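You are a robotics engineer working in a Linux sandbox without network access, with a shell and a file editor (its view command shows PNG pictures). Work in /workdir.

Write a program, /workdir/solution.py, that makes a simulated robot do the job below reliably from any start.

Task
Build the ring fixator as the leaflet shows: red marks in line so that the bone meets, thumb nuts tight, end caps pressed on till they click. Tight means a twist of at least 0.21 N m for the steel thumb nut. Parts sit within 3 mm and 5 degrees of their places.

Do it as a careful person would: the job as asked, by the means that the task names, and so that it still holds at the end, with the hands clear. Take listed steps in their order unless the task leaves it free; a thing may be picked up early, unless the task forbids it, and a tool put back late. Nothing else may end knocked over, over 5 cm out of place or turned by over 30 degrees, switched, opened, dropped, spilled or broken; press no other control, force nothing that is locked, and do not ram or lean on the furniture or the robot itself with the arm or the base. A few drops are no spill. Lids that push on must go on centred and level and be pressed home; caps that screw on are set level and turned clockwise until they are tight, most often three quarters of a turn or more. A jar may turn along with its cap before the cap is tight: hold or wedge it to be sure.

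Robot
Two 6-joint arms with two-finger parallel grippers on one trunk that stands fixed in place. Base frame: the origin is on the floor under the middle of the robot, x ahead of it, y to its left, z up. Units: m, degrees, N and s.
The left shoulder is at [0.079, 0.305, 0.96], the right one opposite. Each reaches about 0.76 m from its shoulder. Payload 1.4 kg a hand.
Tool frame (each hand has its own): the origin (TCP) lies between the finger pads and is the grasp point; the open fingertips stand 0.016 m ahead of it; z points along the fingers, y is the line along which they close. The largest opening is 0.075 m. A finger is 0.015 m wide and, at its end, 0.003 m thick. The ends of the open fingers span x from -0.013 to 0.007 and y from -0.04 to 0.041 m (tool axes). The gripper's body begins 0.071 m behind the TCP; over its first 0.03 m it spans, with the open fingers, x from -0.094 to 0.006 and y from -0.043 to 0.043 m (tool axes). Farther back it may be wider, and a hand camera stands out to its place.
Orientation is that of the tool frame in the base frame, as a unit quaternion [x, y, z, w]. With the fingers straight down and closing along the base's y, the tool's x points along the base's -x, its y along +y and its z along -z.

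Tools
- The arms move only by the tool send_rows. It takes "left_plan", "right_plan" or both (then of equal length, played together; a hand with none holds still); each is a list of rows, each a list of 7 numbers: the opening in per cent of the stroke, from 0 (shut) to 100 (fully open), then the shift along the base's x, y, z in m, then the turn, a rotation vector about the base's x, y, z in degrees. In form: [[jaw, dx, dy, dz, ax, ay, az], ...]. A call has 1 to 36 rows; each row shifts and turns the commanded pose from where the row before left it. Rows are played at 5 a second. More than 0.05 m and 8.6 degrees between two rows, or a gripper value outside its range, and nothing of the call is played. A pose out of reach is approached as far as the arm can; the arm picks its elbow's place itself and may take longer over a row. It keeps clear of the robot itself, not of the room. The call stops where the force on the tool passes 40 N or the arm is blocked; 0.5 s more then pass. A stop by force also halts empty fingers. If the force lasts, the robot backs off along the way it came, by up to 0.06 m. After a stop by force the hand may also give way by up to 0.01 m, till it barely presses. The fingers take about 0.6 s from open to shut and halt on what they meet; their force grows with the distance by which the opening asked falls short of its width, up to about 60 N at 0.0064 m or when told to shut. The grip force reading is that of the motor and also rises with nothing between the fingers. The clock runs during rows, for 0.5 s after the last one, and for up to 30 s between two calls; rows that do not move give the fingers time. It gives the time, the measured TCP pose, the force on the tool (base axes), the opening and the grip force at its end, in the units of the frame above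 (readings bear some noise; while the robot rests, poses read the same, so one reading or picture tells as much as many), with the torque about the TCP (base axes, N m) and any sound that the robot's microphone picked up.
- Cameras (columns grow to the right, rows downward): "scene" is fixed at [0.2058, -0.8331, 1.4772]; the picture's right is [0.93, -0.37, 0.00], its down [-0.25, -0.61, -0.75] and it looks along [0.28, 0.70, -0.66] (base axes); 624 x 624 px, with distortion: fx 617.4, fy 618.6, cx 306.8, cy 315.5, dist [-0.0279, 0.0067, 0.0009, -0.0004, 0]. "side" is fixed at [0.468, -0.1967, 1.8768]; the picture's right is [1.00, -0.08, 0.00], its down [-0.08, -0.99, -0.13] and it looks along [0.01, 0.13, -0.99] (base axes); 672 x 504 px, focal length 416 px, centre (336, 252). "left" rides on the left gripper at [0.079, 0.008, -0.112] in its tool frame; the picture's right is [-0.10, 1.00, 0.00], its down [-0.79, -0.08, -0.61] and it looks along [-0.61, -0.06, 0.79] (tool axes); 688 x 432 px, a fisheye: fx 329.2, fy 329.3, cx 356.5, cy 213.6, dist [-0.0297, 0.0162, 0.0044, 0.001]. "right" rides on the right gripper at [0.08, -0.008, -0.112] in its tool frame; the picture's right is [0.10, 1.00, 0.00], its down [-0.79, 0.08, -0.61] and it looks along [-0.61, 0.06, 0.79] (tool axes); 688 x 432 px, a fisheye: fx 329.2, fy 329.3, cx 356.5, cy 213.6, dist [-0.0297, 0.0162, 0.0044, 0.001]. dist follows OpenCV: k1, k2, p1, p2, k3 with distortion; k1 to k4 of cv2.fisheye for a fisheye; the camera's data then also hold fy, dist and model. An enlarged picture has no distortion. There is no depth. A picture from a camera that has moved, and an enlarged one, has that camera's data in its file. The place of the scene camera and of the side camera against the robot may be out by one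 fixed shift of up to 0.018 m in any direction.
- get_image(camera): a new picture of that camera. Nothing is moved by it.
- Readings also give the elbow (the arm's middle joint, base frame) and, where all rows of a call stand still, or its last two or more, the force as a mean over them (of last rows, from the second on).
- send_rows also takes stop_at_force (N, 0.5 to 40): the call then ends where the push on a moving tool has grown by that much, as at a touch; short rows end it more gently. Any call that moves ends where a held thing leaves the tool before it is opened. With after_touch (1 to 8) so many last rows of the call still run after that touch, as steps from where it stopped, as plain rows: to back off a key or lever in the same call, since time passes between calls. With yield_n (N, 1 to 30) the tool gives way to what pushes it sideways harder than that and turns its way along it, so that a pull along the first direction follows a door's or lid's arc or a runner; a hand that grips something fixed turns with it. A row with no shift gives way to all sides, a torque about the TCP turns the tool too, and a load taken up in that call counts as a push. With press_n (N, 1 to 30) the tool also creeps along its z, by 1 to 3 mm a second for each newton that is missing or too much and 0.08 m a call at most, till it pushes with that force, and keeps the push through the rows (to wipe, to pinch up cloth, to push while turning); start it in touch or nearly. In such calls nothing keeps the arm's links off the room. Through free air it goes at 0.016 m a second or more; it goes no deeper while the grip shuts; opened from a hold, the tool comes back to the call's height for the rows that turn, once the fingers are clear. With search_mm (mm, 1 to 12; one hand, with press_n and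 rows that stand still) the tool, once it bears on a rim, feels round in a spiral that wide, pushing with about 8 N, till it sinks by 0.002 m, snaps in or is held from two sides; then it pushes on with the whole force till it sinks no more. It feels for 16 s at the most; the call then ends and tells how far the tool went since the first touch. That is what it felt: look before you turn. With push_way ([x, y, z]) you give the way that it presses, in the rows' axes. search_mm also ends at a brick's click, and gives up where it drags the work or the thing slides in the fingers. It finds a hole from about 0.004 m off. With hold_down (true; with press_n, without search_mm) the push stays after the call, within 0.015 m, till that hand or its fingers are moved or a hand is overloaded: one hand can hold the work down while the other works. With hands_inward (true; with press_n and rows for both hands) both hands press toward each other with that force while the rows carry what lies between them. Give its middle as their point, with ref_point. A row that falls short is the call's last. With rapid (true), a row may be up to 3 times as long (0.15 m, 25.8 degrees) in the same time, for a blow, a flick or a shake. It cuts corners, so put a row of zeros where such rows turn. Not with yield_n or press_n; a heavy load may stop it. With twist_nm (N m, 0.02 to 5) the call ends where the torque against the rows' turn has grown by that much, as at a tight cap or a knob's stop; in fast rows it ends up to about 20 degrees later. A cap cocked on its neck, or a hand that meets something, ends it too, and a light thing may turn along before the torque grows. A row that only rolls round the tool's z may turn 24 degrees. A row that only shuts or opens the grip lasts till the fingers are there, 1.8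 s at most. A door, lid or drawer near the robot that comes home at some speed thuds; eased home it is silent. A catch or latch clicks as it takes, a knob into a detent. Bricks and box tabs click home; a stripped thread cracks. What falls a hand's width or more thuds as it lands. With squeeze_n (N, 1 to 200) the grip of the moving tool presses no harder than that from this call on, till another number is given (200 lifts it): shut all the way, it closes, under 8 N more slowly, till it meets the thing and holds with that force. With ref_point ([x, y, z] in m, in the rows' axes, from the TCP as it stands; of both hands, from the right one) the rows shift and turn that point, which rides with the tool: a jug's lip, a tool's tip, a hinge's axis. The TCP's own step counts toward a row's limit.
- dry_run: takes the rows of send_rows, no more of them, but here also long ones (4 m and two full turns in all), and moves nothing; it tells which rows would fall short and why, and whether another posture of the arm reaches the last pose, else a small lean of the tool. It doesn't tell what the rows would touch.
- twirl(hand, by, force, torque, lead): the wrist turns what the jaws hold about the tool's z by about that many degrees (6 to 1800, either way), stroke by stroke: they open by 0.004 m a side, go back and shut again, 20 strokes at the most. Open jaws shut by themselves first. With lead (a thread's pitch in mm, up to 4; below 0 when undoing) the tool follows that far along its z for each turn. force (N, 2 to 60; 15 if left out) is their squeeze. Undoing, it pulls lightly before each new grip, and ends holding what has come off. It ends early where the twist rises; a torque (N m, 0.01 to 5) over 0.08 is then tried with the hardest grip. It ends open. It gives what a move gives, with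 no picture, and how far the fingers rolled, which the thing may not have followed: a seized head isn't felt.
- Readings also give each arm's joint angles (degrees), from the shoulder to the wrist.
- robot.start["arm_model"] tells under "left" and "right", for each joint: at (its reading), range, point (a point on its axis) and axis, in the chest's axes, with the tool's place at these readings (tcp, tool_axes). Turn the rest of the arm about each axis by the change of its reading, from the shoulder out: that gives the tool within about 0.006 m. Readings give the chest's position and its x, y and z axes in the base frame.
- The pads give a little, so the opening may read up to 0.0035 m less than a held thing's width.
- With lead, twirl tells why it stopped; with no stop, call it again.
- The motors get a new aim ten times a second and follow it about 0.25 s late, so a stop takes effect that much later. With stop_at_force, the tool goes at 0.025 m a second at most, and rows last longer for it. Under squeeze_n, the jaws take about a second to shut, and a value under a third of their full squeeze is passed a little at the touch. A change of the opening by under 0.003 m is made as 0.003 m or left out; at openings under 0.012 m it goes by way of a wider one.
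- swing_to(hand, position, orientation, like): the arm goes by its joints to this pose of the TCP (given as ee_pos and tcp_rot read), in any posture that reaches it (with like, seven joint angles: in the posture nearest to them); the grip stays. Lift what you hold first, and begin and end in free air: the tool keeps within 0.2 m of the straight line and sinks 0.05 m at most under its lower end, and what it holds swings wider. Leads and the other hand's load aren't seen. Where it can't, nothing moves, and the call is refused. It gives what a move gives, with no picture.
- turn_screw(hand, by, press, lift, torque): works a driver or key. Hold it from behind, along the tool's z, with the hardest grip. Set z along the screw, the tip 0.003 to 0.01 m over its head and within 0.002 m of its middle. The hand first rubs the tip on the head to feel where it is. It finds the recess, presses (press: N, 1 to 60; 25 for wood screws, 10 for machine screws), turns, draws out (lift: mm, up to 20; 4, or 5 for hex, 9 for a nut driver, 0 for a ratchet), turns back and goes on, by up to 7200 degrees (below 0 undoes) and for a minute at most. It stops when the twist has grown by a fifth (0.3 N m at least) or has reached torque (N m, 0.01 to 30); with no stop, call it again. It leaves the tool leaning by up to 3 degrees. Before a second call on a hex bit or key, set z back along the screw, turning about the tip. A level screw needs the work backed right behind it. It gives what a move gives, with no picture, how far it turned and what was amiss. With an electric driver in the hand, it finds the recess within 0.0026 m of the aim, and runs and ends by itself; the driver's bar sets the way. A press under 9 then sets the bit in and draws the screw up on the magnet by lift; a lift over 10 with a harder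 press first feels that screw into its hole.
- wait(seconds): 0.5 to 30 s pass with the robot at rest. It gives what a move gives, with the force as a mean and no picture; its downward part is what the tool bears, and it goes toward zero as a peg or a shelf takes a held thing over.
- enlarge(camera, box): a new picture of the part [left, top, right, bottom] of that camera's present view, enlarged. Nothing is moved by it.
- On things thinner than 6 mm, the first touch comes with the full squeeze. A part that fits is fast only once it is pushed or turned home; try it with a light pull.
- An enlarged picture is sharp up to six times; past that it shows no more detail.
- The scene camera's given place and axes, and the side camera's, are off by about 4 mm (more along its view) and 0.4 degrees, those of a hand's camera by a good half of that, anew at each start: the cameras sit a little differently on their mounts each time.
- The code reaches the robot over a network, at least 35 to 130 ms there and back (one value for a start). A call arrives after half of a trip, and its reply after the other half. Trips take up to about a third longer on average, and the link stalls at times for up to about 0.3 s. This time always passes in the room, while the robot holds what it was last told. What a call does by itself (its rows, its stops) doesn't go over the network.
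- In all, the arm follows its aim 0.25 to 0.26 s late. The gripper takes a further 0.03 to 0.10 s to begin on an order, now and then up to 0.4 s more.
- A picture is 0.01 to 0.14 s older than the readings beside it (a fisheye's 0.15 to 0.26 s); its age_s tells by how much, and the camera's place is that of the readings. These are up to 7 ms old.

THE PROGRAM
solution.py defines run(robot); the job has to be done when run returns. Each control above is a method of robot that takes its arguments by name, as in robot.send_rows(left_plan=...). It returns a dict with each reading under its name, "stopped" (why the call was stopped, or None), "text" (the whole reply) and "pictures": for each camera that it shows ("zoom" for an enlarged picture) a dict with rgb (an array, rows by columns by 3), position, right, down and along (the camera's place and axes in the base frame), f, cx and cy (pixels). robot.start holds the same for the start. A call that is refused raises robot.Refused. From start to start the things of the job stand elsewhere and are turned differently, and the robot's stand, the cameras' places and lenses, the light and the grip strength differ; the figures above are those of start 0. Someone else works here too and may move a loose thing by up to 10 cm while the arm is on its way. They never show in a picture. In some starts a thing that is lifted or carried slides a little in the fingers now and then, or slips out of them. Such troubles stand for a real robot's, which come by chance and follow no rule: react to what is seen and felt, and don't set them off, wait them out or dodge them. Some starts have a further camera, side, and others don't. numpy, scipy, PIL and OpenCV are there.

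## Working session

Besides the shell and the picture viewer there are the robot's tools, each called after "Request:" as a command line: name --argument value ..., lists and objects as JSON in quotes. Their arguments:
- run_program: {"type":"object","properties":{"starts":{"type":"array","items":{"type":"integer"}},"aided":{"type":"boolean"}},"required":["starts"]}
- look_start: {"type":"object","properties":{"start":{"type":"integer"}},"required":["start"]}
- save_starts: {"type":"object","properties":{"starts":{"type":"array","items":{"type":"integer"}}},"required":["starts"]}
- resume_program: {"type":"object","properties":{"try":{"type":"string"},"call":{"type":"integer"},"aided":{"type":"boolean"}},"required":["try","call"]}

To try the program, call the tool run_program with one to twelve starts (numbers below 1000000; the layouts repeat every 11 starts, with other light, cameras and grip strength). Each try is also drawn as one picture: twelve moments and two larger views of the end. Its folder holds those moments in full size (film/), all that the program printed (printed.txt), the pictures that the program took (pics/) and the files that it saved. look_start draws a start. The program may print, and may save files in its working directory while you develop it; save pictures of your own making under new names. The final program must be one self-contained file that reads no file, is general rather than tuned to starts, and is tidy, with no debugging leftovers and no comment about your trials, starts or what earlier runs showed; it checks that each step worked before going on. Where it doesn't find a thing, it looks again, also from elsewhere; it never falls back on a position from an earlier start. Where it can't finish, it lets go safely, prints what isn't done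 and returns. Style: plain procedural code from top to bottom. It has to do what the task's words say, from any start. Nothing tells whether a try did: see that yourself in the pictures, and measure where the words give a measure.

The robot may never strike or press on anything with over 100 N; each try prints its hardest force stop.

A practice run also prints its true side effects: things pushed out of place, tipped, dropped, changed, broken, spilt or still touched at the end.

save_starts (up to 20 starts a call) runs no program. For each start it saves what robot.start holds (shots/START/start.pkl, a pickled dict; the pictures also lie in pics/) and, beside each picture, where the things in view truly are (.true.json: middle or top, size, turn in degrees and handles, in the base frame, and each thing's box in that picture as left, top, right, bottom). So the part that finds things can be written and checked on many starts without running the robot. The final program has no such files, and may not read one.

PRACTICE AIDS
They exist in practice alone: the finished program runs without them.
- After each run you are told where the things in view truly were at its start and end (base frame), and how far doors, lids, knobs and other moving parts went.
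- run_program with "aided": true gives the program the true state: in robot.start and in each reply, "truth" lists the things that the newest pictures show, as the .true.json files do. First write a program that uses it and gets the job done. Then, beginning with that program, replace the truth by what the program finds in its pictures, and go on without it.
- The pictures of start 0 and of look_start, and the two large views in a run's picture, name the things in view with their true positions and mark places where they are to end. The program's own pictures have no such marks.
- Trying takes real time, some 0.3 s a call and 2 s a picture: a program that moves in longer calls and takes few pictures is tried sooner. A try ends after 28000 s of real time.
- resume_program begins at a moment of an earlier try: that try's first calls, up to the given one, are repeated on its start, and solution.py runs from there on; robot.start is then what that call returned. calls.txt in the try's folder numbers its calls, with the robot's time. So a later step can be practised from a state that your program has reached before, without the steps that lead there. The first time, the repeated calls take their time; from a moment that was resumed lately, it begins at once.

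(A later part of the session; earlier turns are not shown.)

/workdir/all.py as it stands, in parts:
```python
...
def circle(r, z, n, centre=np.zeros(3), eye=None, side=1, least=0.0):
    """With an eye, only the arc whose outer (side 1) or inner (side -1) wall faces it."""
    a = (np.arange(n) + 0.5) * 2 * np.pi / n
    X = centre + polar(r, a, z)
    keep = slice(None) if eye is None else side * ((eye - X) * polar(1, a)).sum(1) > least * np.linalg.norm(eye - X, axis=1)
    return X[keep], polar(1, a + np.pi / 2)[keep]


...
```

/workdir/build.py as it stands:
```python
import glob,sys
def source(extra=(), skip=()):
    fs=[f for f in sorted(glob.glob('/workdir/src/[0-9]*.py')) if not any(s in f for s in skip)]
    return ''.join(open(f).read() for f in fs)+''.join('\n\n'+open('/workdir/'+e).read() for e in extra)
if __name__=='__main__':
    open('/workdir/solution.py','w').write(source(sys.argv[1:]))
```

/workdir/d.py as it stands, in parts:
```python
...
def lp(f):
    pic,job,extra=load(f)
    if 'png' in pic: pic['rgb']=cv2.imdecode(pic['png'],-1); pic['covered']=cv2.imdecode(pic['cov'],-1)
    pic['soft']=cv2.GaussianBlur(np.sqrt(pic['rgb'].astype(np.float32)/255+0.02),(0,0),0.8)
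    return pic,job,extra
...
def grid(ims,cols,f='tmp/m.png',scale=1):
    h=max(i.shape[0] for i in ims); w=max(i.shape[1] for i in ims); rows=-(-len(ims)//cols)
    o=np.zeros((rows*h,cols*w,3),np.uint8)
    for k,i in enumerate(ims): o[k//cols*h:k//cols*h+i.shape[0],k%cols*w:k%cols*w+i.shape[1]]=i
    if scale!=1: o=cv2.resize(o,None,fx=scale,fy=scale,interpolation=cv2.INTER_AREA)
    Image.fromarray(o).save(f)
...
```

View /workdir/runs/032_start78/film.png

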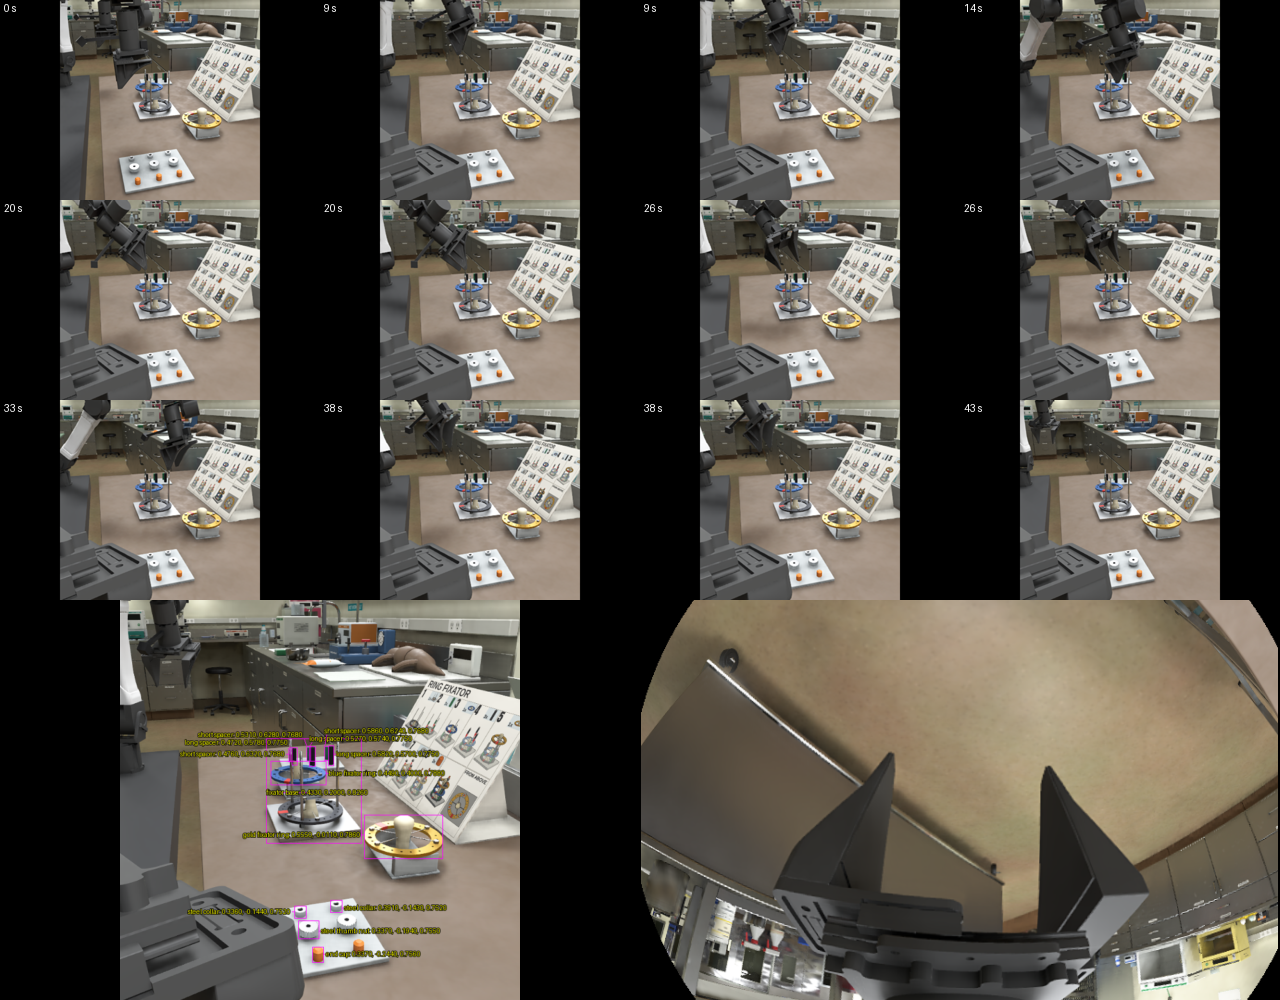

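```bash
cd /workdir && cat src/65_find.py; cat d.py; cat mont.py; cat runs/032_start78/calls.txt | cut -c1-160 | head -40
```

```text
# ---------------------------------------------------------------- finding the base and learning the arms' errors

def view_pose(target, heading, steep, distance, below, roll=0.0):
    """A tool pose from which the camera looks down at target at that steepness and sees it so far below the fingers."""
    R = grip_pose(np.zeros(3), heading, (90 - steep + below - 37.6) * DEG)[:3, :3] @ turns(2, roll * DEG)
    eye = target - distance * polar(np.cos(steep * DEG), heading, -np.sin(steep * DEG))
    return pose(R, eye - R @ [0.079, 0, -0.112])


def bearing(arm, p):
    return np.arctan2(*(p - arm['root'])[1::-1])


def find_view(job, arm, target, heading, steep, distance, below=16, roll=0):
    """A pose for looking at target, as near to the one asked as the arm allows, or None."""
    aside = wrap(heading - bearing(arm, target))
    changes = itertools.product((0, 0.2, 0.4, 0.7, 1), (0, -6, 6, -12, 12, -18, 18, -24, 24), np.arange(0, 0.25, 0.025))
    for k, more, back in sorted(changes, key=lambda c: 0.5 * c[0] * abs(aside) / DEG + abs(c[1]) + 250 * c[2]):
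        view = view_pose(target, heading - k * aside, np.clip(steep + more, 16, 80), distance + back, below, roll)
        lift = headroom(job, arm, view)
        if lift < 0.07 and leeway(arm, shifted(view, UP * lift)) > 7 * DEG:
            return shifted(view, UP * lift)
    return None


def look_at(job, arm, *view):
    T = find_view(job, arm, *view)
    try:
        if T is not None:
            travel(job, arm, T)
    except Mishap:
        return False
    return T is not None


def round_scores(field, colour, cell, radii, band):
    """At each place of a top view: how well circles of these radii meet its edges, times the colour's share of the band between two radii."""
    x, y = np.meshgrid(*[np.arange(-(n := int(max(radii) / cell) + 5), n + 1) * cell] * 2)
    r, a = np.hypot(x, y), np.arctan2(y, x)
    rims = sum(np.exp(-0.5 * ((r - s) / (1.25 * cell)) ** 2) for s in radii)
    band = np.float32((r >= band[0]) & (r < band[1]))
    edges = sum(cv2.filter2D(field[..., i], -1, np.float32(rims * f(2 * a) / rims.sum())) for i, f in enumerate((np.cos, np.sin)))
    return edges * cv2.filter2D(np.float32(colour), -1, band / band.sum())


def ring_guesses(pic, colour, planes, half, scales):
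    """Rings of that colour on these planes, the likeliest first: the poses of their upper faces, turned by their red marks."""
    eye, guesses = pic['pose'][:3, 3], []
    for plane in planes:
        X, view, seen = face_view(pic, plane, half, 0.002)
        names = colour_names(view)
        field = edge_field(view, 0.02) * cv2.erode(np.uint8(seen), np.ones((5, 5)))[..., None]
        for scale in scales:
            scores = round_scores(field, names[colour] & seen, 0.002, (0.05 * scale, 0.07 * scale), 0.06 * scale + np.array([-0.007, 0.007]))
            middle = X[np.unravel_index(scores.argmax(), scores.shape)]
            mark = X[names['red'] & seen & (np.abs(np.linalg.norm(X - middle, axis=2) - scale * 0.06) < 0.012)]
            if scores.max() > 0.2 and len(mark) >= 8:
                away = (middle - np.median(mark, axis=0)) @ plane[:3, :3]
                guesses.append((scores.max(), pose(plane[:3, :3] @ turns(2, np.arctan2(away[1], away[0])), eye + (middle - eye) / scale)))
    return [T for _, T in sorted(guesses, key=lambda guess: -guess[0])]


def base_outline(base):
    return apply(base, np.vstack([polar(0.085, np.arange(8) * np.pi / 4, 0.02), RODS + UP * ROD_TOP]))


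def sight_base(pic, guesses):
    """The bare base's pose as this picture shows it, or None."""
    best = None, 0.6
    for guess in guesses:
        found, _ = slide(pic, guess, base_edges, 50, (0.96, 0.98, 1, 1.02, 1.04), 2.5)
        best = max(best, fit([pic], found, base_edges, [0.01] * 3 + [0.05] * 3, (24, 16, 12, 12, 8, 8, 5, 3, 2, 2)), key=lambda found: found[1])
        if best[1] > 0.8:
            break
    return best[0]


def base_guesses(pic, near, half):
    plane = upright(np.r_[near[:2], TABLE_GUESS + BASE_RING_Z])
    return [shifted(ring, -UP * BASE_RING_Z) for ring in ring_guesses(pic, 'grey', [plane], half, np.linspace(0.88, 1.12, 7))]


def learn_errors(job, arm, sightings, base_is_known):
    """Fits the arm's errors, and if need be the base's place, to sightings: (reading, slack, base in the camera's axes)."""
    guess = job['base']

    def base_of(x):
        return guess if base_is_known else guess @ upright(x[25:28], x[28])

    def misses(x):
        rows = []
        for read, slack, seen in sightings:
            trial = dict(arm, errors=x[:25], slack=slack)
            rows.append(untwist(inv(true_pose(trial, read)) @ base_of(x) @ inv(seen) @ inv(mount(trial))))
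        rows = np.array(rows) / ([0.0003] * 3 + [0.0015] * 3)
        rows /= (1 + (rows ** 2).sum(1, keepdims=True) / 60) ** 0.25
        return np.r_[rows.ravel(), (x[:25] - ERROR_MEAN) / ERROR_SPREAD, x[25:] / 0.1]

    x = least_squares(misses, np.r_[arm['errors'], np.zeros(4)], x_scale=0.001, max_nfev=15).x
    arm['errors'], job['base'] = x[:25], base_of(x)
    job['table'] = job['base'][2, 3]


def search_base(job, arm):
    """Looks over the table until the base shows, and gives its rough pose as the hand's camera has it."""
    for x, y in ((0.52, 0.04), (0.52, 0.25), (0.52, -0.2), (0.64, 0.0), (0.42, 0.0)):
        target = np.array([x, y, TABLE_GUESS + BASE_RING_Z])
        if look_at(job, arm, target, 0.6 * bearing(arm, target), 55, 0.44):
            guesses = base_guesses(photo(job, arm), target, 0.36)
            if guesses:
                return min(guesses, key=lambda T: abs(T[2, 3] - TABLE_GUESS))
    raise Unfinished('the base is not in sight')


def calibrate(job, arm):
    """Looks at the base from all sides, and learns from that where the hand and its camera truly are."""
    base_is_known, sightings = job['base'] is not None, []
    if not base_is_known:
        job['base'] = search_base(job, arm)
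    for aside, steep, distance, below, roll in CALIBRATION_VIEWS:
        target = apply(job['base'], UP * 0.06)
        if not look_at(job, arm, target, bearing(arm, target) + aside * DEG, steep, distance, below, roll):
            continue
        guesses = (base_guesses(photo(job, arm), target, 0.16) if len(sightings) < 2 else []) + [job['base']]
        pic = photo(job, arm, base_outline(guesses[0]))
        found = sight_base(pic, guesses)
        if found is not None:
            sightings.append((pic['read'], arm['slack'], inv(pic['pose']) @ found))
            learn_errors(job, arm, sightings, base_is_known)
    if len(sightings) < 5:
        raise Unfinished('the base could not be seen well enough')
    arm['doubt'] = 0.012
import build as B_,pickle,json,glob,time,os
exec(compile(B_.source(),'all.py','exec')); open('/workdir/all.py','w').write(B_.source())
from mont import mont
from PIL import Image
np.set_printoptions(precision=4, suppress=True, linewidth=200)
def load(f): return pickle.load(open(f,'rb'))
class Fake: pass
KIND={'short spacer':'short spacer','long spacer':'long spacer','blue fixator ring':'blue ring','gold fixator ring':'gold ring','steel collar':'collar','steel thumb nut':'thumb nut','end cap':'end cap'}
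def truth_things(tr):
    out=[]; base=None
    for t in tr:
        c=np.array(t['centre'])
        if t['name']=='fixator base': base=upright([c[0],c[1],t['foot_top_z'][0]],(t['yaw']+90)*DEG); continue
        if t['name'] not in KIND: continue
        k=KIND[t['name']]; z=t['foot_top_z'][0]+PARTS[k]['hang']
        out.append(dict(kind=k,pose=upright([c[0],c[1],z],(t['yaw']+90)*DEG),placed=False,rod=None))
    for k in ('thumb nut','end cap'):
        L=[t for t in out if t['kind']==k]; C=[t for t in out if t['kind']=='collar']
        if len(L)==2 and len(C)==3: out.append(dict(kind=k,pose=shifted(L[1]['pose'],C[2]['pose'][:3,3]-C[1]['pose'][:3,3]),placed=False,rod=None))
    return base,out
def truth_job(s):
    r=Fake(); r.start=load('shots/%d/start.pkl'%s); job=new_job(r); best=[]
    for f in glob.glob('shots/%d/pics/*.true.json'%s):
        t=json.load(open(f))['things']
        if len(t)>len(best): best=t
    job['base'],job['things']=truth_things(best); job['table']=0.74
    job['stands']=[t['pose'].copy() for t in job['things'] if 'ring' in t['kind']]
    return job
def lp(f):
    pic,job,extra=load(f)
    if 'png' in pic: pic['rgb']=cv2.imdecode(pic['png'],-1); pic['covered']=cv2.imdecode(pic['cov'],-1)
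    pic['soft']=cv2.GaussianBlur(np.sqrt(pic['rgb'].astype(np.float32)/255+0.02),(0,0),0.8)
    return pic,job,extra
def draw(pic,T,edges,im=None,col=(255,0,255),k=1):
    im=cv2.resize(pic['rgb'],None,fx=k,fy=k,interpolation=cv2.INTER_CUBIC) if im is None else im
    X,uv,n=image_edges(pic,inv(pic['pose'])@T,edges)
    for u,v in uv: cv2.circle(im,(int(round(((u+.5)*k-.5)*16)),int(round(((v+.5)*k-.5)*16))),14,col,-1,cv2.LINE_AA,4)
    return im
def outline(pic,im=None):
    im=pic['rgb'].copy() if im is None else im
    cv2.drawContours(im,cv2.findContours(pic['covered'],cv2.RETR_LIST,cv2.CHAIN_APPROX_NONE)[0],-1,(0,255,255),1); return im
def grid(ims,cols,f='tmp/m.png',scale=1):
    h=max(i.shape[0] for i in ims); w=max(i.shape[1] for i in ims); rows=-(-len(ims)//cols)
    o=np.zeros((rows*h,cols*w,3),np.uint8)
    for k,i in enumerate(ims): o[k//cols*h:k//cols*h+i.shape[0],k%cols*w:k%cols*w+i.shape[1]]=i
    if scale!=1: o=cv2.resize(o,None,fx=scale,fy=scale,interpolation=cv2.INTER_AREA)
    Image.fromarray(o).save(f)
def unsoft(v): return np.uint8(np.clip(v**2-0.02,0,1)*255)
class Replay:
    """Plays a try's replies back, whatever is asked."""
    Refused=KeyError
    def __init__(s,run):
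        s.run=run; s.log=load(run+'/log.pkl'); s.i=0
        s.files=sorted(f for f in glob.glob(run+'/pics/*.png') if not os.path.basename(f).startswith('000')); s.k=0
        s.start=load(run+'/start.pkl') if os.path.exists(run+'/start.pkl') else None
    def pic(s,f):
        p={k:(np.array(v) if isinstance(v,list) else v) for k,v in json.load(open(f[:-4]+'.json')).items()}
        p['rgb']=np.array(Image.open(f).convert('RGB')); return p
    def __getattr__(s,name):
        def call(**kw):
            n,nm,k,r=s.log[s.i]; s.i+=1
            assert nm==name,(n,nm,name)
            r=dict(r)
            if name in('get_image','enlarge'):
                f=s.files[s.k]; s.k+=1; r['pictures']={os.path.basename(f)[4:-4]:s.pic(f)}
            return r
        return call
import sys
from PIL import Image, ImageDraw
def mont(out, files, cols=2, scale=1.0, label=True):
    ims=[Image.open(f).convert('RGB') if isinstance(f,str) else Image.fromarray(f) for f in files]
    ims=[i.resize((int(i.width*scale),int(i.height*scale)),Image.LANCZOS) if scale!=1 else i for i in ims]
    w=max(i.width for i in ims); h=max(i.height for i in ims)
    rows=(len(ims)+cols-1)//cols
    M=Image.new('RGB',(w*cols,h*rows))
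    for k,i in enumerate(ims):
        if label and isinstance(files[k],str):
            d=ImageDraw.Draw(i); t='/'.join(files[k].split('/')[-3:]).replace('pics/','').replace('.png',''); d.rectangle([0,0,6*len(t)+4,12],fill=(0,0,0)); d.text((2,0),t,fill=(255,255,0))
        M.paste(i,((k%cols)*w,(k//cols)*h))
    M.save(out)
if __name__=='__main__':
    mont(sys.argv[1], sys.argv[4:], int(sys.argv[2]), float(sys.argv[3]))
1 4.8 s send_rows
2 8.9 s send_rows
3 9.1 s get_image
4 11.1 s send_rows
5 11.2 s get_image
6 11.5 s enlarge
7 13.6 s send_rows
8 13.8 s get_image
9 14.0 s enlarge
10 17.2 s send_rows
11 17.4 s get_image
12 17.6 s enlarge
13 20.2 s send_rows
14 20.3 s get_image
15 20.5 s enlarge
16 23.2 s send_rows
17 23.3 s get_image
18 23.5 s enlarge
19 26.2 s send_rows
20 26.4 s get_image
21 26.6 s enlarge
22 29.1 s send_rows
23 29.2 s get_image
24 29.5 s enlarge
25 32.8 s send_rows
26 32.9 s get_image
27 33.1 s enlarge
28 35.2 s send_rows
29 35.4 s get_image
30 35.6 s enlarge
31 38.0 s send_rows
32 38.2 s get_image
33 38.4 s enlarge
34 42.9 s send_rows
```

```bash
cd /workdir && cat src/60_vis.py src/55_models.py
```

```text
# ---------------------------------------------------------------- laying a model's edges on a picture
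# A model is a function of the eye's place (in the model's axes) that gives points on its visible edges and their directions.

def image_edges(pic, C, edges):
    """The usable edge points of a model at C (in the camera's axes), their pixels and their normals there."""
    X, along = edges(inv(C)[:3, 3])
    uv = to_pixels(pic, apply(C, X))
    d = to_pixels(pic, apply(C, X + 1e-4 * along)) - uv
    d /= np.linalg.norm(d, axis=1)[:, None] + 1e-12
    keep = inside(pic, uv) & (apply(C, X)[:, 2] > 0.02) & (sample(pic['covered'], uv) == 0)
    return X[keep], uv[keep], np.c_[-d[keep, 1], d[keep, 0]]


def nearest_edges(pic, uv, normals, half):
    """How far along each normal the likeliest edge within half pixels lies, and how strong it is."""
    steps = np.arange(-half - 2, half + 3)
    along = np.c_[normals[:, 1], -normals[:, 0]]
    profile = sum(sample(pic['soft'], (uv + k * along)[:, None] + steps[:, None] * normals[:, None]) for k in range(-2, 3))
    slope = np.linalg.norm(profile[:, 2:] - profile[:, :-2], axis=2) / 10
    a, b, c = slope[:, :-2], slope[:, 1:-1], slope[:, 2:]
    offsets = steps[2:-2] + np.clip(0.5 * (a - c) / np.minimum(a - 2 * b + c, -1e-9), -1, 1)
    score = np.where((b >= a) & (b > c) & (b > 0.004), np.sqrt(b) * np.exp(-0.5 * (offsets / (0.6 * half)) ** 2), 0)
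    i, k = np.arange(len(uv)), score.argmax(1)
    return offsets[i, k], np.where(score[i, k] > 0, b[i, k], 0)


def fit(pics, T, edges, spread, halves=(12, 8, 5, 3, 2, 2), prior=None):
    """Refines the model's pose T, which is known to within spread of prior; also gives the share of its edges that were met."""
    prior, stiff = T if prior is None else prior, np.asarray(spread, float) ** -2
    for half in halves:
        rows = [np.zeros((0, 8))]
        for pic in pics:
            C = inv(pic['pose']) @ T
            X, uv, normals = image_edges(pic, C, edges)
            if len(X):
                moves = [((to_pixels(pic, apply(C @ twist(e), X)) - uv) * normals).sum(1) / 1e-5 for e in np.eye(6) * 1e-5]
                rows.append(np.stack(moves + list(nearest_edges(pic, uv, normals, half)), 1))
        rows = np.vstack(rows)
        if len(rows) < 12:
            return T, 0.0
        J, off, strength, x = rows[:, :6], rows[:, 6], rows[:, 7], np.zeros(6)
        for scale in np.maximum(half * np.array([1, 0.6, 0.4, 0.3]), 0.6):
            w = np.minimum(strength / 0.015, 1) / (1 + ((off - J @ x) / scale) ** 2) ** 2 / (1 + half / 3)
            x = np.linalg.solve(J.T @ (J * w[:, None]) + np.diag(stiff), J.T @ (w * off) + stiff * untwist(inv(T) @ prior))
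        T = T @ twist(x)
    return T, np.mean((strength > 0) & (np.abs(off - J @ x) < 1.2))


def edge_field(image, floor=0.01):
    """The direction of the edge at each pixel as a doubled angle, of length one where the edge is clear."""
    gx, gy = cv2.Sobel(image, -1, 1, 0, scale=0.125), cv2.Sobel(image, -1, 0, 1, scale=0.125)
    xx, yy, xy = (gx * gx).sum(2), (gy * gy).sum(2), (gx * gy).sum(2)
    return cv2.GaussianBlur(np.dstack([xx - yy, 2 * xy]), (0, 0), 1) / (cv2.GaussianBlur(xx + yy, (0, 0), 1)[..., None] + floor ** 2)


def field_of(pic):
    if 'field' not in pic:
        pic['field'] = edge_field(pic['soft']) * (pic['covered'] == 0)[..., None]
    return pic['field']


def doubled(normals):
    return np.float32(np.c_[normals[:, 0] ** 2 - normals[:, 1] ** 2, 2 * normals[:, 0] * normals[:, 1]])


def agreement(pic, T, edges):
    """How well the picture's edges lie along those of the model at T."""
    X, uv, normals = image_edges(pic, inv(pic['pose']) @ T, edges)
    return 0.0 if len(X) < 12 else (sample(field_of(pic), uv) * doubled(normals)).sum(1).mean()


def slide(pic, T, edges, reach, scales=(1,), blur=1.5):
    """Shifts the model across the picture, by up to reach pixels, to where its edges agree best; also gives that agreement."""
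    C = inv(pic['pose']) @ T
    X, uv, normals = image_edges(pic, C, edges)
    if len(X) < 12:
        return T, 0.0
    pad, size = reach + 120, 2 * reach + 1
    field = cv2.copyMakeBorder(cv2.GaussianBlur(field_of(pic), (0, 0), blur), pad, pad, pad, pad, cv2.BORDER_CONSTANT)
    middle = apply(C, X.mean(0))
    centre, best = to_pixels(pic, middle), (-np.inf,)
    for scale in scales:
        corners = np.rint(centre + (uv - centre) * scale).astype(int) + pad - reach
        scores = sum(field[v:v + size, u:u + size] @ d for (u, v), d in zip(corners, doubled(normals))) / len(uv)
        best = max(best, (scores.max(), scale) + np.unravel_index(scores.argmax(), scores.shape))
    score, scale, v, u = best
    moved = middle
    for _ in range(4):
        miss = centre + [u - reach, v - reach] - to_pixels(pic, moved)
        moved = unit(moved + np.r_[miss, 0] * moved[2] / pic['f']) * np.linalg.norm(middle) / scale
    return pic['pose'] @ shifted(C, moved - middle), score


def face_view(pic, T, half, cell):
    """The picture laid out on the x-y plane of the pose T: the places, their colours and which of them are in view."""
    axis = np.arange(-half, half + cell / 2, cell)
    X = apply(T, np.stack(np.meshgrid(axis, axis, 0), -1)[:, :, 0])
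    C = apply(inv(pic['pose']), X)
    uv = to_pixels(pic, C)
    return X, sample(pic['soft'], uv), inside(pic, uv) & (C[..., 2] > 0.03) & (sample(pic['covered'], uv) == 0)


def colour_names(soft):
    """For colours taken from a picture's smoothed copy: which of them go by which name."""
    hsv = cv2.cvtColor(np.float32(soft ** 2 - 0.02).clip(0, 1).reshape(-1, 1, 3), cv2.COLOR_RGB2HSV).reshape(soft.shape)
    hue, rich, light = hsv[..., 0], hsv[..., 1], hsv[..., 2]
    return dict(red=((hue < 15) | (hue > 330)) & (rich > 0.33) & (light > 0.3),
                orange=(hue > 16) & (hue < 45) & (rich > 0.57) & (light > 0.17),
                gold=(hue > 34) & (hue < 70) & (rich > 0.25) & (light > 0.35),
                green=(hue > 95) & (hue < 175) & (rich > 0.25) & (light > 0.06),
                blue=(hue > 185) & (hue < 250) & (rich > 0.33) & (light > 0.25),
                grey=(rich < 0.25) & (light < 0.8) | (light < 0.2),
                dark=(rich < 0.45) & (light < 0.45) | (light < 0.12),
                black=(rich < 0.33) & (light < 0.2),
                pale=(rich < 0.25) & (light > 0.25))


# ---------------------------------------------------------------- the parts' edges

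def circle(r, z, n, centre=np.zeros(3), eye=None, side=1, least=0.0):
    """With an eye, only the arc whose outer (side 1) or inner (side -1) wall faces it."""
    a = (np.arange(n) + 0.5) * 2 * np.pi / n
    X = centre + polar(r, a, z)
    keep = slice(None) if eye is None else side * ((eye - X) * polar(1, a)).sum(1) > least * np.linalg.norm(eye - X, axis=1)
    return X[keep], polar(1, a + np.pi / 2)[keep]


def segment(a, b, n):
    a, b = np.asarray(a, float), np.asarray(b, float)
    return a + ((np.arange(n) + 0.5) / n)[:, None] * (b - a), np.tile(unit(b - a), (n, 1))


def join(parts):
    return np.vstack([p[0] for p in parts]), np.vstack([p[1] for p in parts])


def raised(edges, p):
    def model(eye):
        X, along = edges(eye - p)
        return X + p, along
    return model


def combined(models, bone):
    """Several models as one, less what the bone (its radius and top) hides."""
    def model(eye):
        X, along = join([(np.zeros((0, 3)),) * 2] + [edges(eye) for edges in models])
        d = eye - X
        nearest = X + d * np.clip(-(X * d)[:, :2].sum(1) / (d * d)[:, :2].sum(1), 0, 1)[:, None]
        keep = (np.hypot(*nearest[:, :2].T) > bone[0]) | (nearest[:, 2] > bone[1])
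        return X[keep], along[keep]
    return model


def flanks(r, z0, z1, n, eye, centre=np.zeros(3)):
    d = eye - centre
    toward, aside = np.arctan2(d[1], d[0]), np.arccos(min(r / np.hypot(d[0], d[1]), 1))
    return join([segment(centre + polar(r, a, z0), centre + polar(r, a, z1), n) for a in (toward - aside, toward + aside)])


def tube(r, z0, z1, eye, bore):
    parts = [flanks(r, z0, z1, max(6, int((z1 - z0) / 0.0012)), eye)]
    for z, beyond in ((z0, z0 - eye[2]), (z1, eye[2] - z1)):
        parts.append(circle(r, z, 40, eye=None if beyond > 0 else eye))
        if beyond > 0.1 * np.linalg.norm(eye):
            parts.append(circle(bore, z, 20))
    return join(parts)


def ring_edges(eye, z=RING_T):
    """z: the height of the ring's upper face."""
    parts = []
    for r, side in ((0.07, 1), (0.0499, -1)):
        parts += [circle(r, z, 120), circle(r, z - RING_T, 120, eye=eye, side=side, least=0.2)]
    for a in range(15, 360, 15):
        if a % 90 and a not in (30, 150, 210, 330):
            parts.append(circle(0.0037 if a % 120 == 0 else 0.00172, z, 8, polar(0.06, a * DEG)))
    parts += [segment([-0.051, y, z], [-0.069, y, z], 10) for y in (-0.007, 0.007)]
    return join(parts)


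def rod_edges(eye, rod, above=BASE_RING_Z):
    parts = [flanks(ROD_R, above, ROD_TOP - 0.001, max(6, int((ROD_TOP - above) / 0.003)), eye, rod),
             circle(0.002, ROD_TOP, 12, rod, None if eye[2] > ROD_TOP else eye)]
    if above < THREAD_Z:
        parts.append(circle(ROD_R, THREAD_Z, 16, rod, eye))
    return join(parts)


def base_edges(eye):
    corners = np.array([[1, 1, 1], [-1, 1, 1], [-1, -1, 1], [1, -1, 1]]) * [0.0838, 0.0892, 0.0115]
    return join([ring_edges(eye, BASE_RING_Z)] + [segment(corners[i], corners[i - 1], 20) for i in range(4)]
                + [rod_edges(eye, rod) for rod in RODS])


def knurl(r, z, eye=None):
    """The zigzag round a thumb nut; with an eye, only its near side."""
    corners = polar(r * np.where(np.arange(49) % 2, 0.946, 1), np.arange(49) * np.pi / 24, z)
    X, along = join([segment(a, b, 2) for a, b in zip(corners, corners[1:])])
    keep = slice(None) if eye is None else X @ unit(eye * [1, 1, 0]) > 0.3 * r
    return X[keep], along[keep]


def nut_edges(eye):
    toward, aside = np.arctan2(eye[1], eye[0]), np.arccos(min(0.014 / np.hypot(eye[0], eye[1]), 1))
    teeth = [np.round((toward + side * aside) / TOOTH) * TOOTH for side in (-1, 1)]
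    parts = [knurl(0.014, 0.0055, eye), knurl(0.014, 0.0145, eye)] + [segment(polar(0.014, a, 0.0055), polar(0.014, a, 0.0145), 12) for a in teeth]
    if eye[2] > 0.015 + 0.06 * np.linalg.norm(eye):
        parts += [knurl(0.0135, 0.015), circle(0.00316, 0.015, 24)]
    return join(parts)


def cap_edges(eye):
    below = -eye[2] / np.linalg.norm(eye)
    return join([flanks(0.007, 0, 0.013, 14, eye), circle(0.007, 0, 40, eye=None if below > 0 else eye), circle(0.007, 0.013, 40, eye=eye),
                 circle(0.004, 0.016, 24, eye=None if eye[2] > 0.016 else eye, least=below)] + [circle(0.003, 0, 16)] * int(below > 0.1))


def part_edges(kind):
    part = PARTS[kind]
    special = {'blue ring': ring_edges, 'gold ring': ring_edges, 'thumb nut': nut_edges, 'end cap': cap_edges}
    return special.get(kind, lambda eye: tube(part['r'], 0, part['height'], eye, part['bore']))
```

```bash
cd /workdir && P=runs/032_start78/pics; python3 mont.py tmp/m.png 3 0.7 $P/004_left.png $P/006_left.png $P/009_left.png $P/013_left.png $P/017_left.png $P/020_left.png $P/007_zoom.png $P/010_zoom.png $P/014_zoom.png
```

```text
(no output)
```

View /workdir/tmp/m.png

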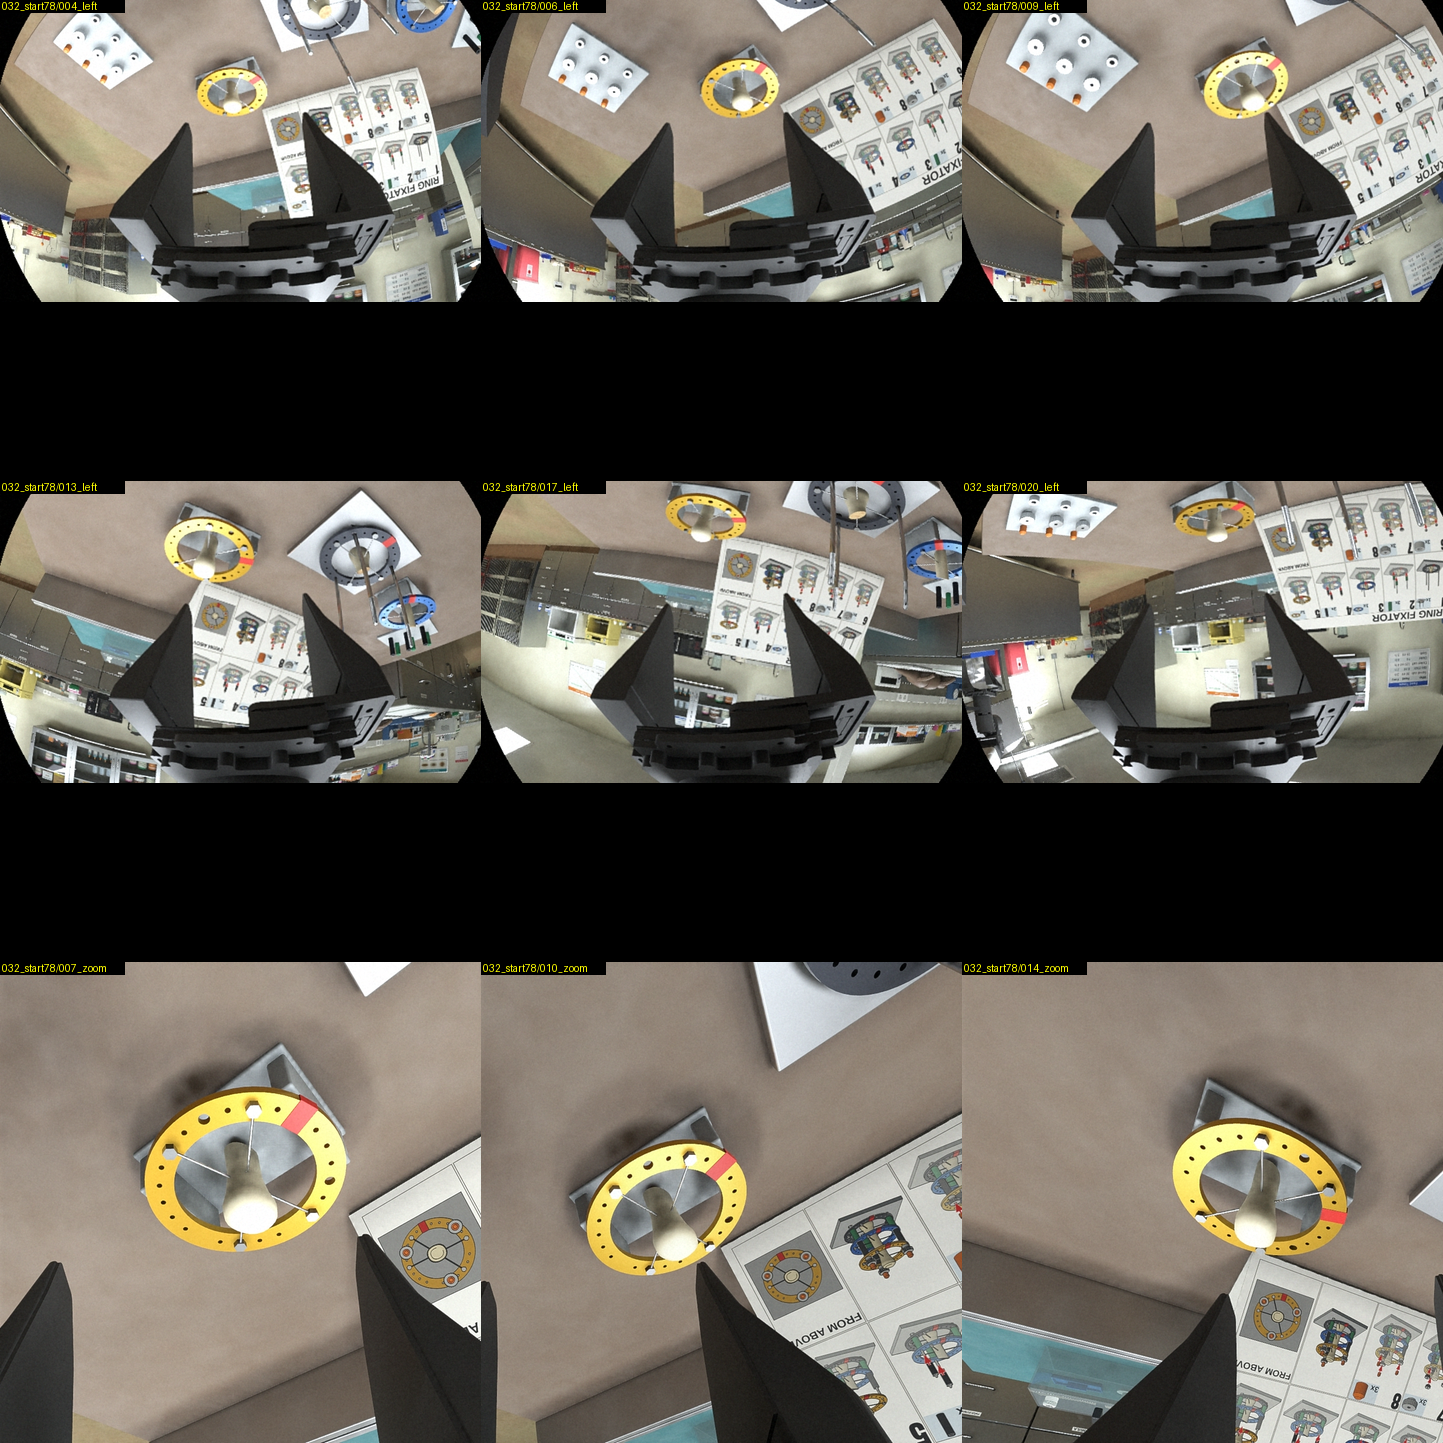

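```bash
cd /workdir && grep -n "checkpoint gold" runs/032_start80/trace.txt; awk '/checkpoint gold/{f=1} f' runs/032_start80/trace.txt | cut -c1-220 | head -70
```

```text
108:[300 463s] checkpoint gold_ring
[300 463s] checkpoint gold_ring
[300 463s] pick gold ring right [ 0.5737 -0.2357  0.7799] tilt/pick/place/drop/cost [ 35. -48.  33.   0.  -2.]
[303 474s]  locate 0.87 [-0.  -0.8  0. ] colour 0.86
[307 481s]  locate 0.85 [-0.1  0.9 -0.3] colour 0.85
[309 484s]  picked F [ 0.4 -0.6 -2.4] Tq [-0.01 -0.01 -0.03] op 35.1
[311 489s]  hold 0.84 [-1.4  0.4  0.7] mm [ 2.9  0.2 -2. ] deg op 34.8
[314 495s]  unsettled [ 0.9  0.3 -0.1] [-0.02 -0.26 -0.33 -0.36 -0.11 -0.11]
[315 495s]  frame 0.62 [ 1.2  0.9 -0.7]
[318 499s]  frame 0.63 [ 1.2 -0.1 -0.6]
[321 503s]  frame 0.63 [1.6 0.  0.2]
[321 503s]  lined up [-0.9 -0.1  1.5] mm [-0.1  0.2  0.1] deg
[327 512s]  hole True rubs 5 [ 2.   2.2 -4.1]
[330 516s]  slid [ 6.4  6.1 -8.3] of 44.0 F [ 1.5 -1.2  4.5] Tq [0.22 0.13 0.08] op 34.3
[335 522s]  frame 0.62 [ 1.5 -1.1 -0.4]
[335 522s]  height 0.24 None colour 0.25
[337 524s]  frame 0.49 None
[337 524s]  height 0.24 None colour 0.25
[339 528s]  frame 0.59 [0.3 0.1 0.4]
[339 528s]  height 0.24 None colour 0.26
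[341 532s]  frame 0.56 [-0.1  1.  -0.2]
[341 532s]  height 0.24 None colour 0.25
[343 537s]  frame 0.63 [ 0.1 -0.8  1. ]
[343 537s]  height 0.26 None colour 0.14
[343 537s] >> look_again
[345 540s] spot [ 0.5737 -0.2357  0.7595] [('collar', 0.86)]
[347 544s] spot [ 0.5737 -0.2357  0.7595] [('collar', 0.93), ('collar', 0.87)]
[349 548s] spot [ 0.5737 -0.2357  0.7595] [('collar', 0.9)]
[351 552s] spot [ 0.5737 -0.2357  0.7595] [('collar', 0.86)]
[353 555s] spot [ 0.6    -0.2046  0.7595] []
[355 558s] spot [ 0.42   -0.2046  0.7595] []
[357 562s] spot [ 0.42   -0.4046  0.7595] [('end cap', 0.97), ('end cap', 0.96), ('thumb nut', 0.93), ('thumb nut', 0.86), ('collar', 0.85), ('thumb nut', 0.83), ('collar', 0.82)]
[359 565s] spot [ 0.6    -0.4046  0.7595] [('end cap', 0.99), ('end cap', 0.97), ('end cap', 0.9), ('thumb nut', 0.9), ('thumb nut', 0.87), ('collar', 0.84), ('collar', 0.84)]
[362 574s] spot [0.6    0.1954 0.7595] []
[364 578s] spot [0.42   0.1954 0.7595] []
[366 581s] spot [0.42   0.3954 0.7595] []
[368 585s] spot [0.6    0.3954 0.7595] []
[370 588s] spot [0.6    0.3954 0.7595] []
[372 591s] spot [0.42   0.3954 0.7595] []
[374 595s] spot [0.42   0.1954 0.7595] []
[376 598s] spot [0.6    0.1954 0.7595] []
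[379 608s] spot [ 0.6    -0.2046  0.7595] []
[381 612s] spot [ 0.42   -0.2046  0.7595] []
[383 615s] spot [ 0.42   -0.4046  0.7595] [('end cap', 0.96), ('end cap', 0.96), ('collar', 0.93), ('collar', 0.86), ('thumb nut', 0.85), ('collar', 0.84)]
[385 618s] spot [ 0.6    -0.4046  0.7595] [('end cap', 0.95), ('end cap', 0.92), ('collar', 0.89), ('thumb nut', 0.88), ('collar', 0.87), ('thumb nut', 0.85), ('thumb nut', 0.85)]
[387 622s] spot [ 0.74   -0.3246  0.7595] []
[389 626s] spot [ 0.72   -0.1046  0.7595] []
[392 638s] spot [0.72   0.0954 0.7595] [('collar', 0.72)]
[394 641s] spot [0.74   0.3154 0.7595] []
[396 645s] spot [0.52   0.5754 0.7595] []
[398 648s] spot [0.32   0.5554 0.7595] []
[401 658s] spot [0.26   0.2954 0.7595] []
[404 670s] spot [0.3    0.0554 0.7595] []
[407 680s] spot [ 0.3    -0.0646  0.7595] []
[410 693s] spot [ 0.26   -0.3046  0.7595] []
[413 703s] spot [ 0.32   -0.5646  0.7595] [('end cap', 0.96)]
[415 707s] spot [ 0.52   -0.5846  0.7595] [('end cap', 1.0), ('end cap', 0.95), ('end cap', 0.93)]
[417 710s] spot [ 0.52   -0.5846  0.7595] [('end cap', 0.96), ('end cap', 0.95), ('end cap', 0.91), ('thumb nut', 0.87)]
[419 714s] spot [ 0.6    -0.4046  0.7595] [('end cap', 0.99), ('end cap', 0.94), ('collar', 0.88), ('thumb nut', 0.86), ('thumb nut', 0.85), ('collar', 0.82)]
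[421 717s] spot [ 0.74   -0.3246  0.7595] []
[423 720s] spot [ 0.6    -0.2046  0.7595] []
[425 724s] spot [ 0.72   -0.1046  0.7595] []
[428 735s] spot [0.72   0.0954 0.7595] []
[430 739s] spot [0.6    0.1954 0.7595] []
[432 742s] spot [0.42   0.1954 0.7595] []
[434 746s] spot [0.3    0.0554 0.7595] []
[437 757s] spot [ 0.3    -0.0646  0.7595] []
[439 760s] spot [ 0.42   -0.2046  0.7595] []
[442 773s] spot [ 0.26   -0.3046  0.7595] []
[445 784s] spot [ 0.42   -0.4046  0.7595] [('thumb nut', 0.96), ('end cap', 0.95), ('end cap', 0.92), ('collar', 0.89), ('collar', 0.87), ('collar', 0.87)]
[447 788s] spot [ 0.32   -0.5646  0.7595] [('thumb nut', 0.95)]
```

View /workdir/runs/032_start80/film.png

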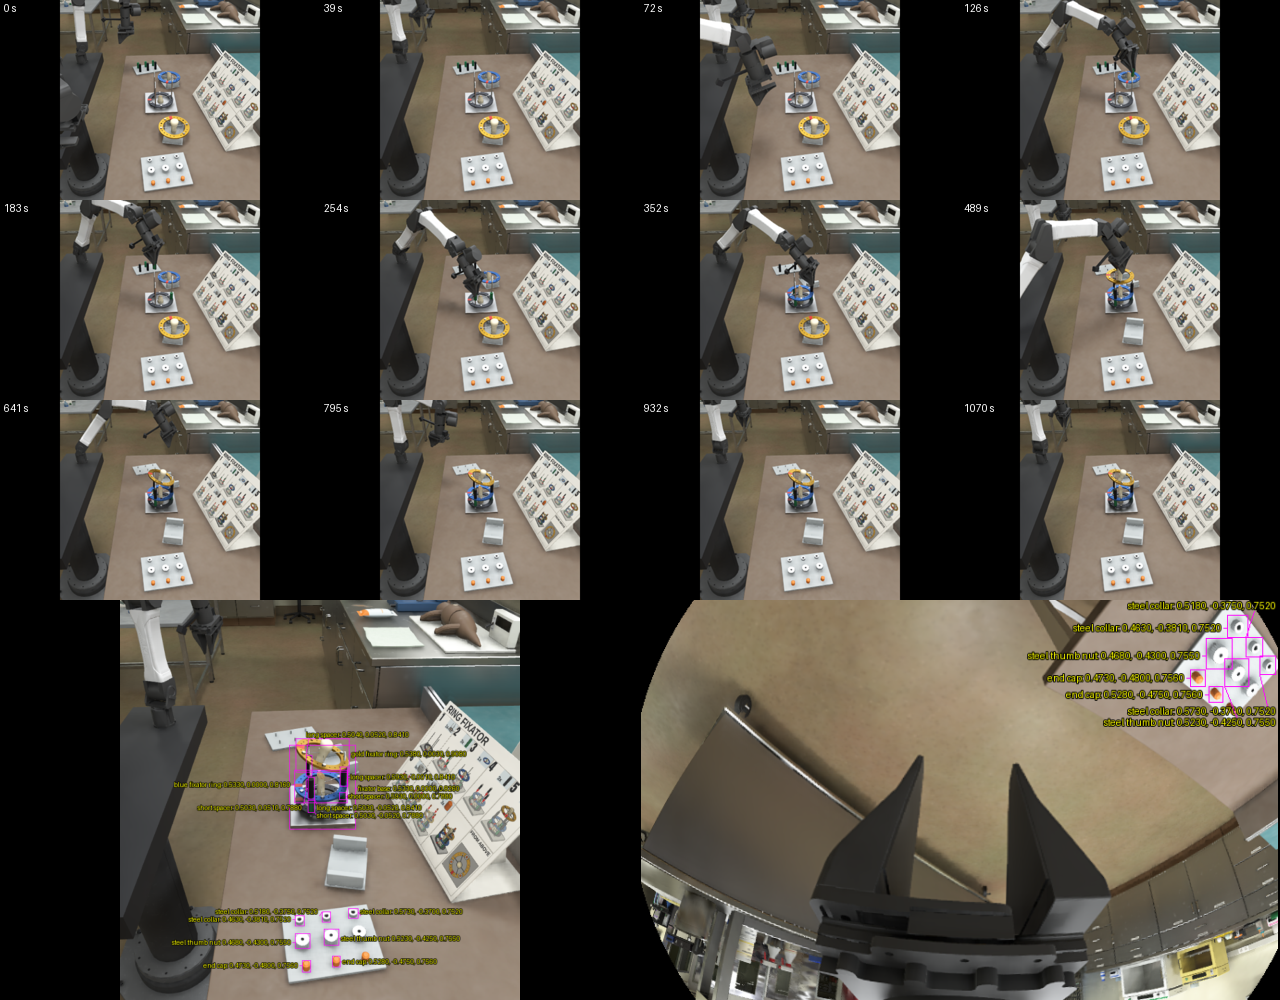

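```bash
cd /workdir && cat show.py | head -30; ls runs/032_start80/p_03[0-4]*; python3 - <<'E'
from d import *
ims=[]
for f in ['p_0307_locate','p_0311_hold','p_0321_frame','p_0335_frame']:
    pic,job,ex=lp('runs/032_start80/%s.pkl'%f)
    im=pic['rgb'].copy()
    for u,v in ex['uv']: cv2.circle(im,(int(u*16),int(v*16)),14,(255,0,255),-1,cv2.LINE_AA,4)
    ims.append(im)
grid(ims,2)
E
```

```text
from d import *
import sys
ims=[]
for f in sys.argv[3:]:
    pic,job,ex=lp(f); im=pic['rgb'].copy()
    for u,v in ex.get('uv',[]): cv2.circle(im,(int(round(u*16)),int(round(v*16))),14,(255,0,255),-1,cv2.LINE_AA,4)
    cv2.putText(im,f[5:-4]+' %.2f'%ex.get('share',0),(4,16),0,0.6,(255,255,0),2,cv2.LINE_AA); ims.append(im)
grid(ims,int(sys.argv[1]),scale=float(sys.argv[2]))
runs/032_start80/p_0300_frame.pkl
runs/032_start80/p_0300_height.pkl
runs/032_start80/p_0303_locate.pkl
runs/032_start80/p_0307_locate.pkl
runs/032_start80/p_0311_hold.pkl
runs/032_start80/p_0315_frame.pkl
runs/032_start80/p_0318_frame.pkl
runs/032_start80/p_0321_frame.pkl
runs/032_start80/p_0335_frame.pkl
runs/032_start80/p_0335_height.pkl
runs/032_start80/p_0337_frame.pkl
runs/032_start80/p_0337_height.pkl
runs/032_start80/p_0339_frame.pkl
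runs/032_start80/p_0339_height.pkl
runs/032_start80/p_0341_frame.pkl
runs/032_start80/p_0341_height.pkl
runs/032_start80/p_0343_frame.pkl
runs/032_start80/p_0343_height.pkl
runs/032_start80/p_0345_spot.pkl
runs/032_start80/p_0347_spot.pkl
runs/032_start80/p_0349_spot.pkl
```

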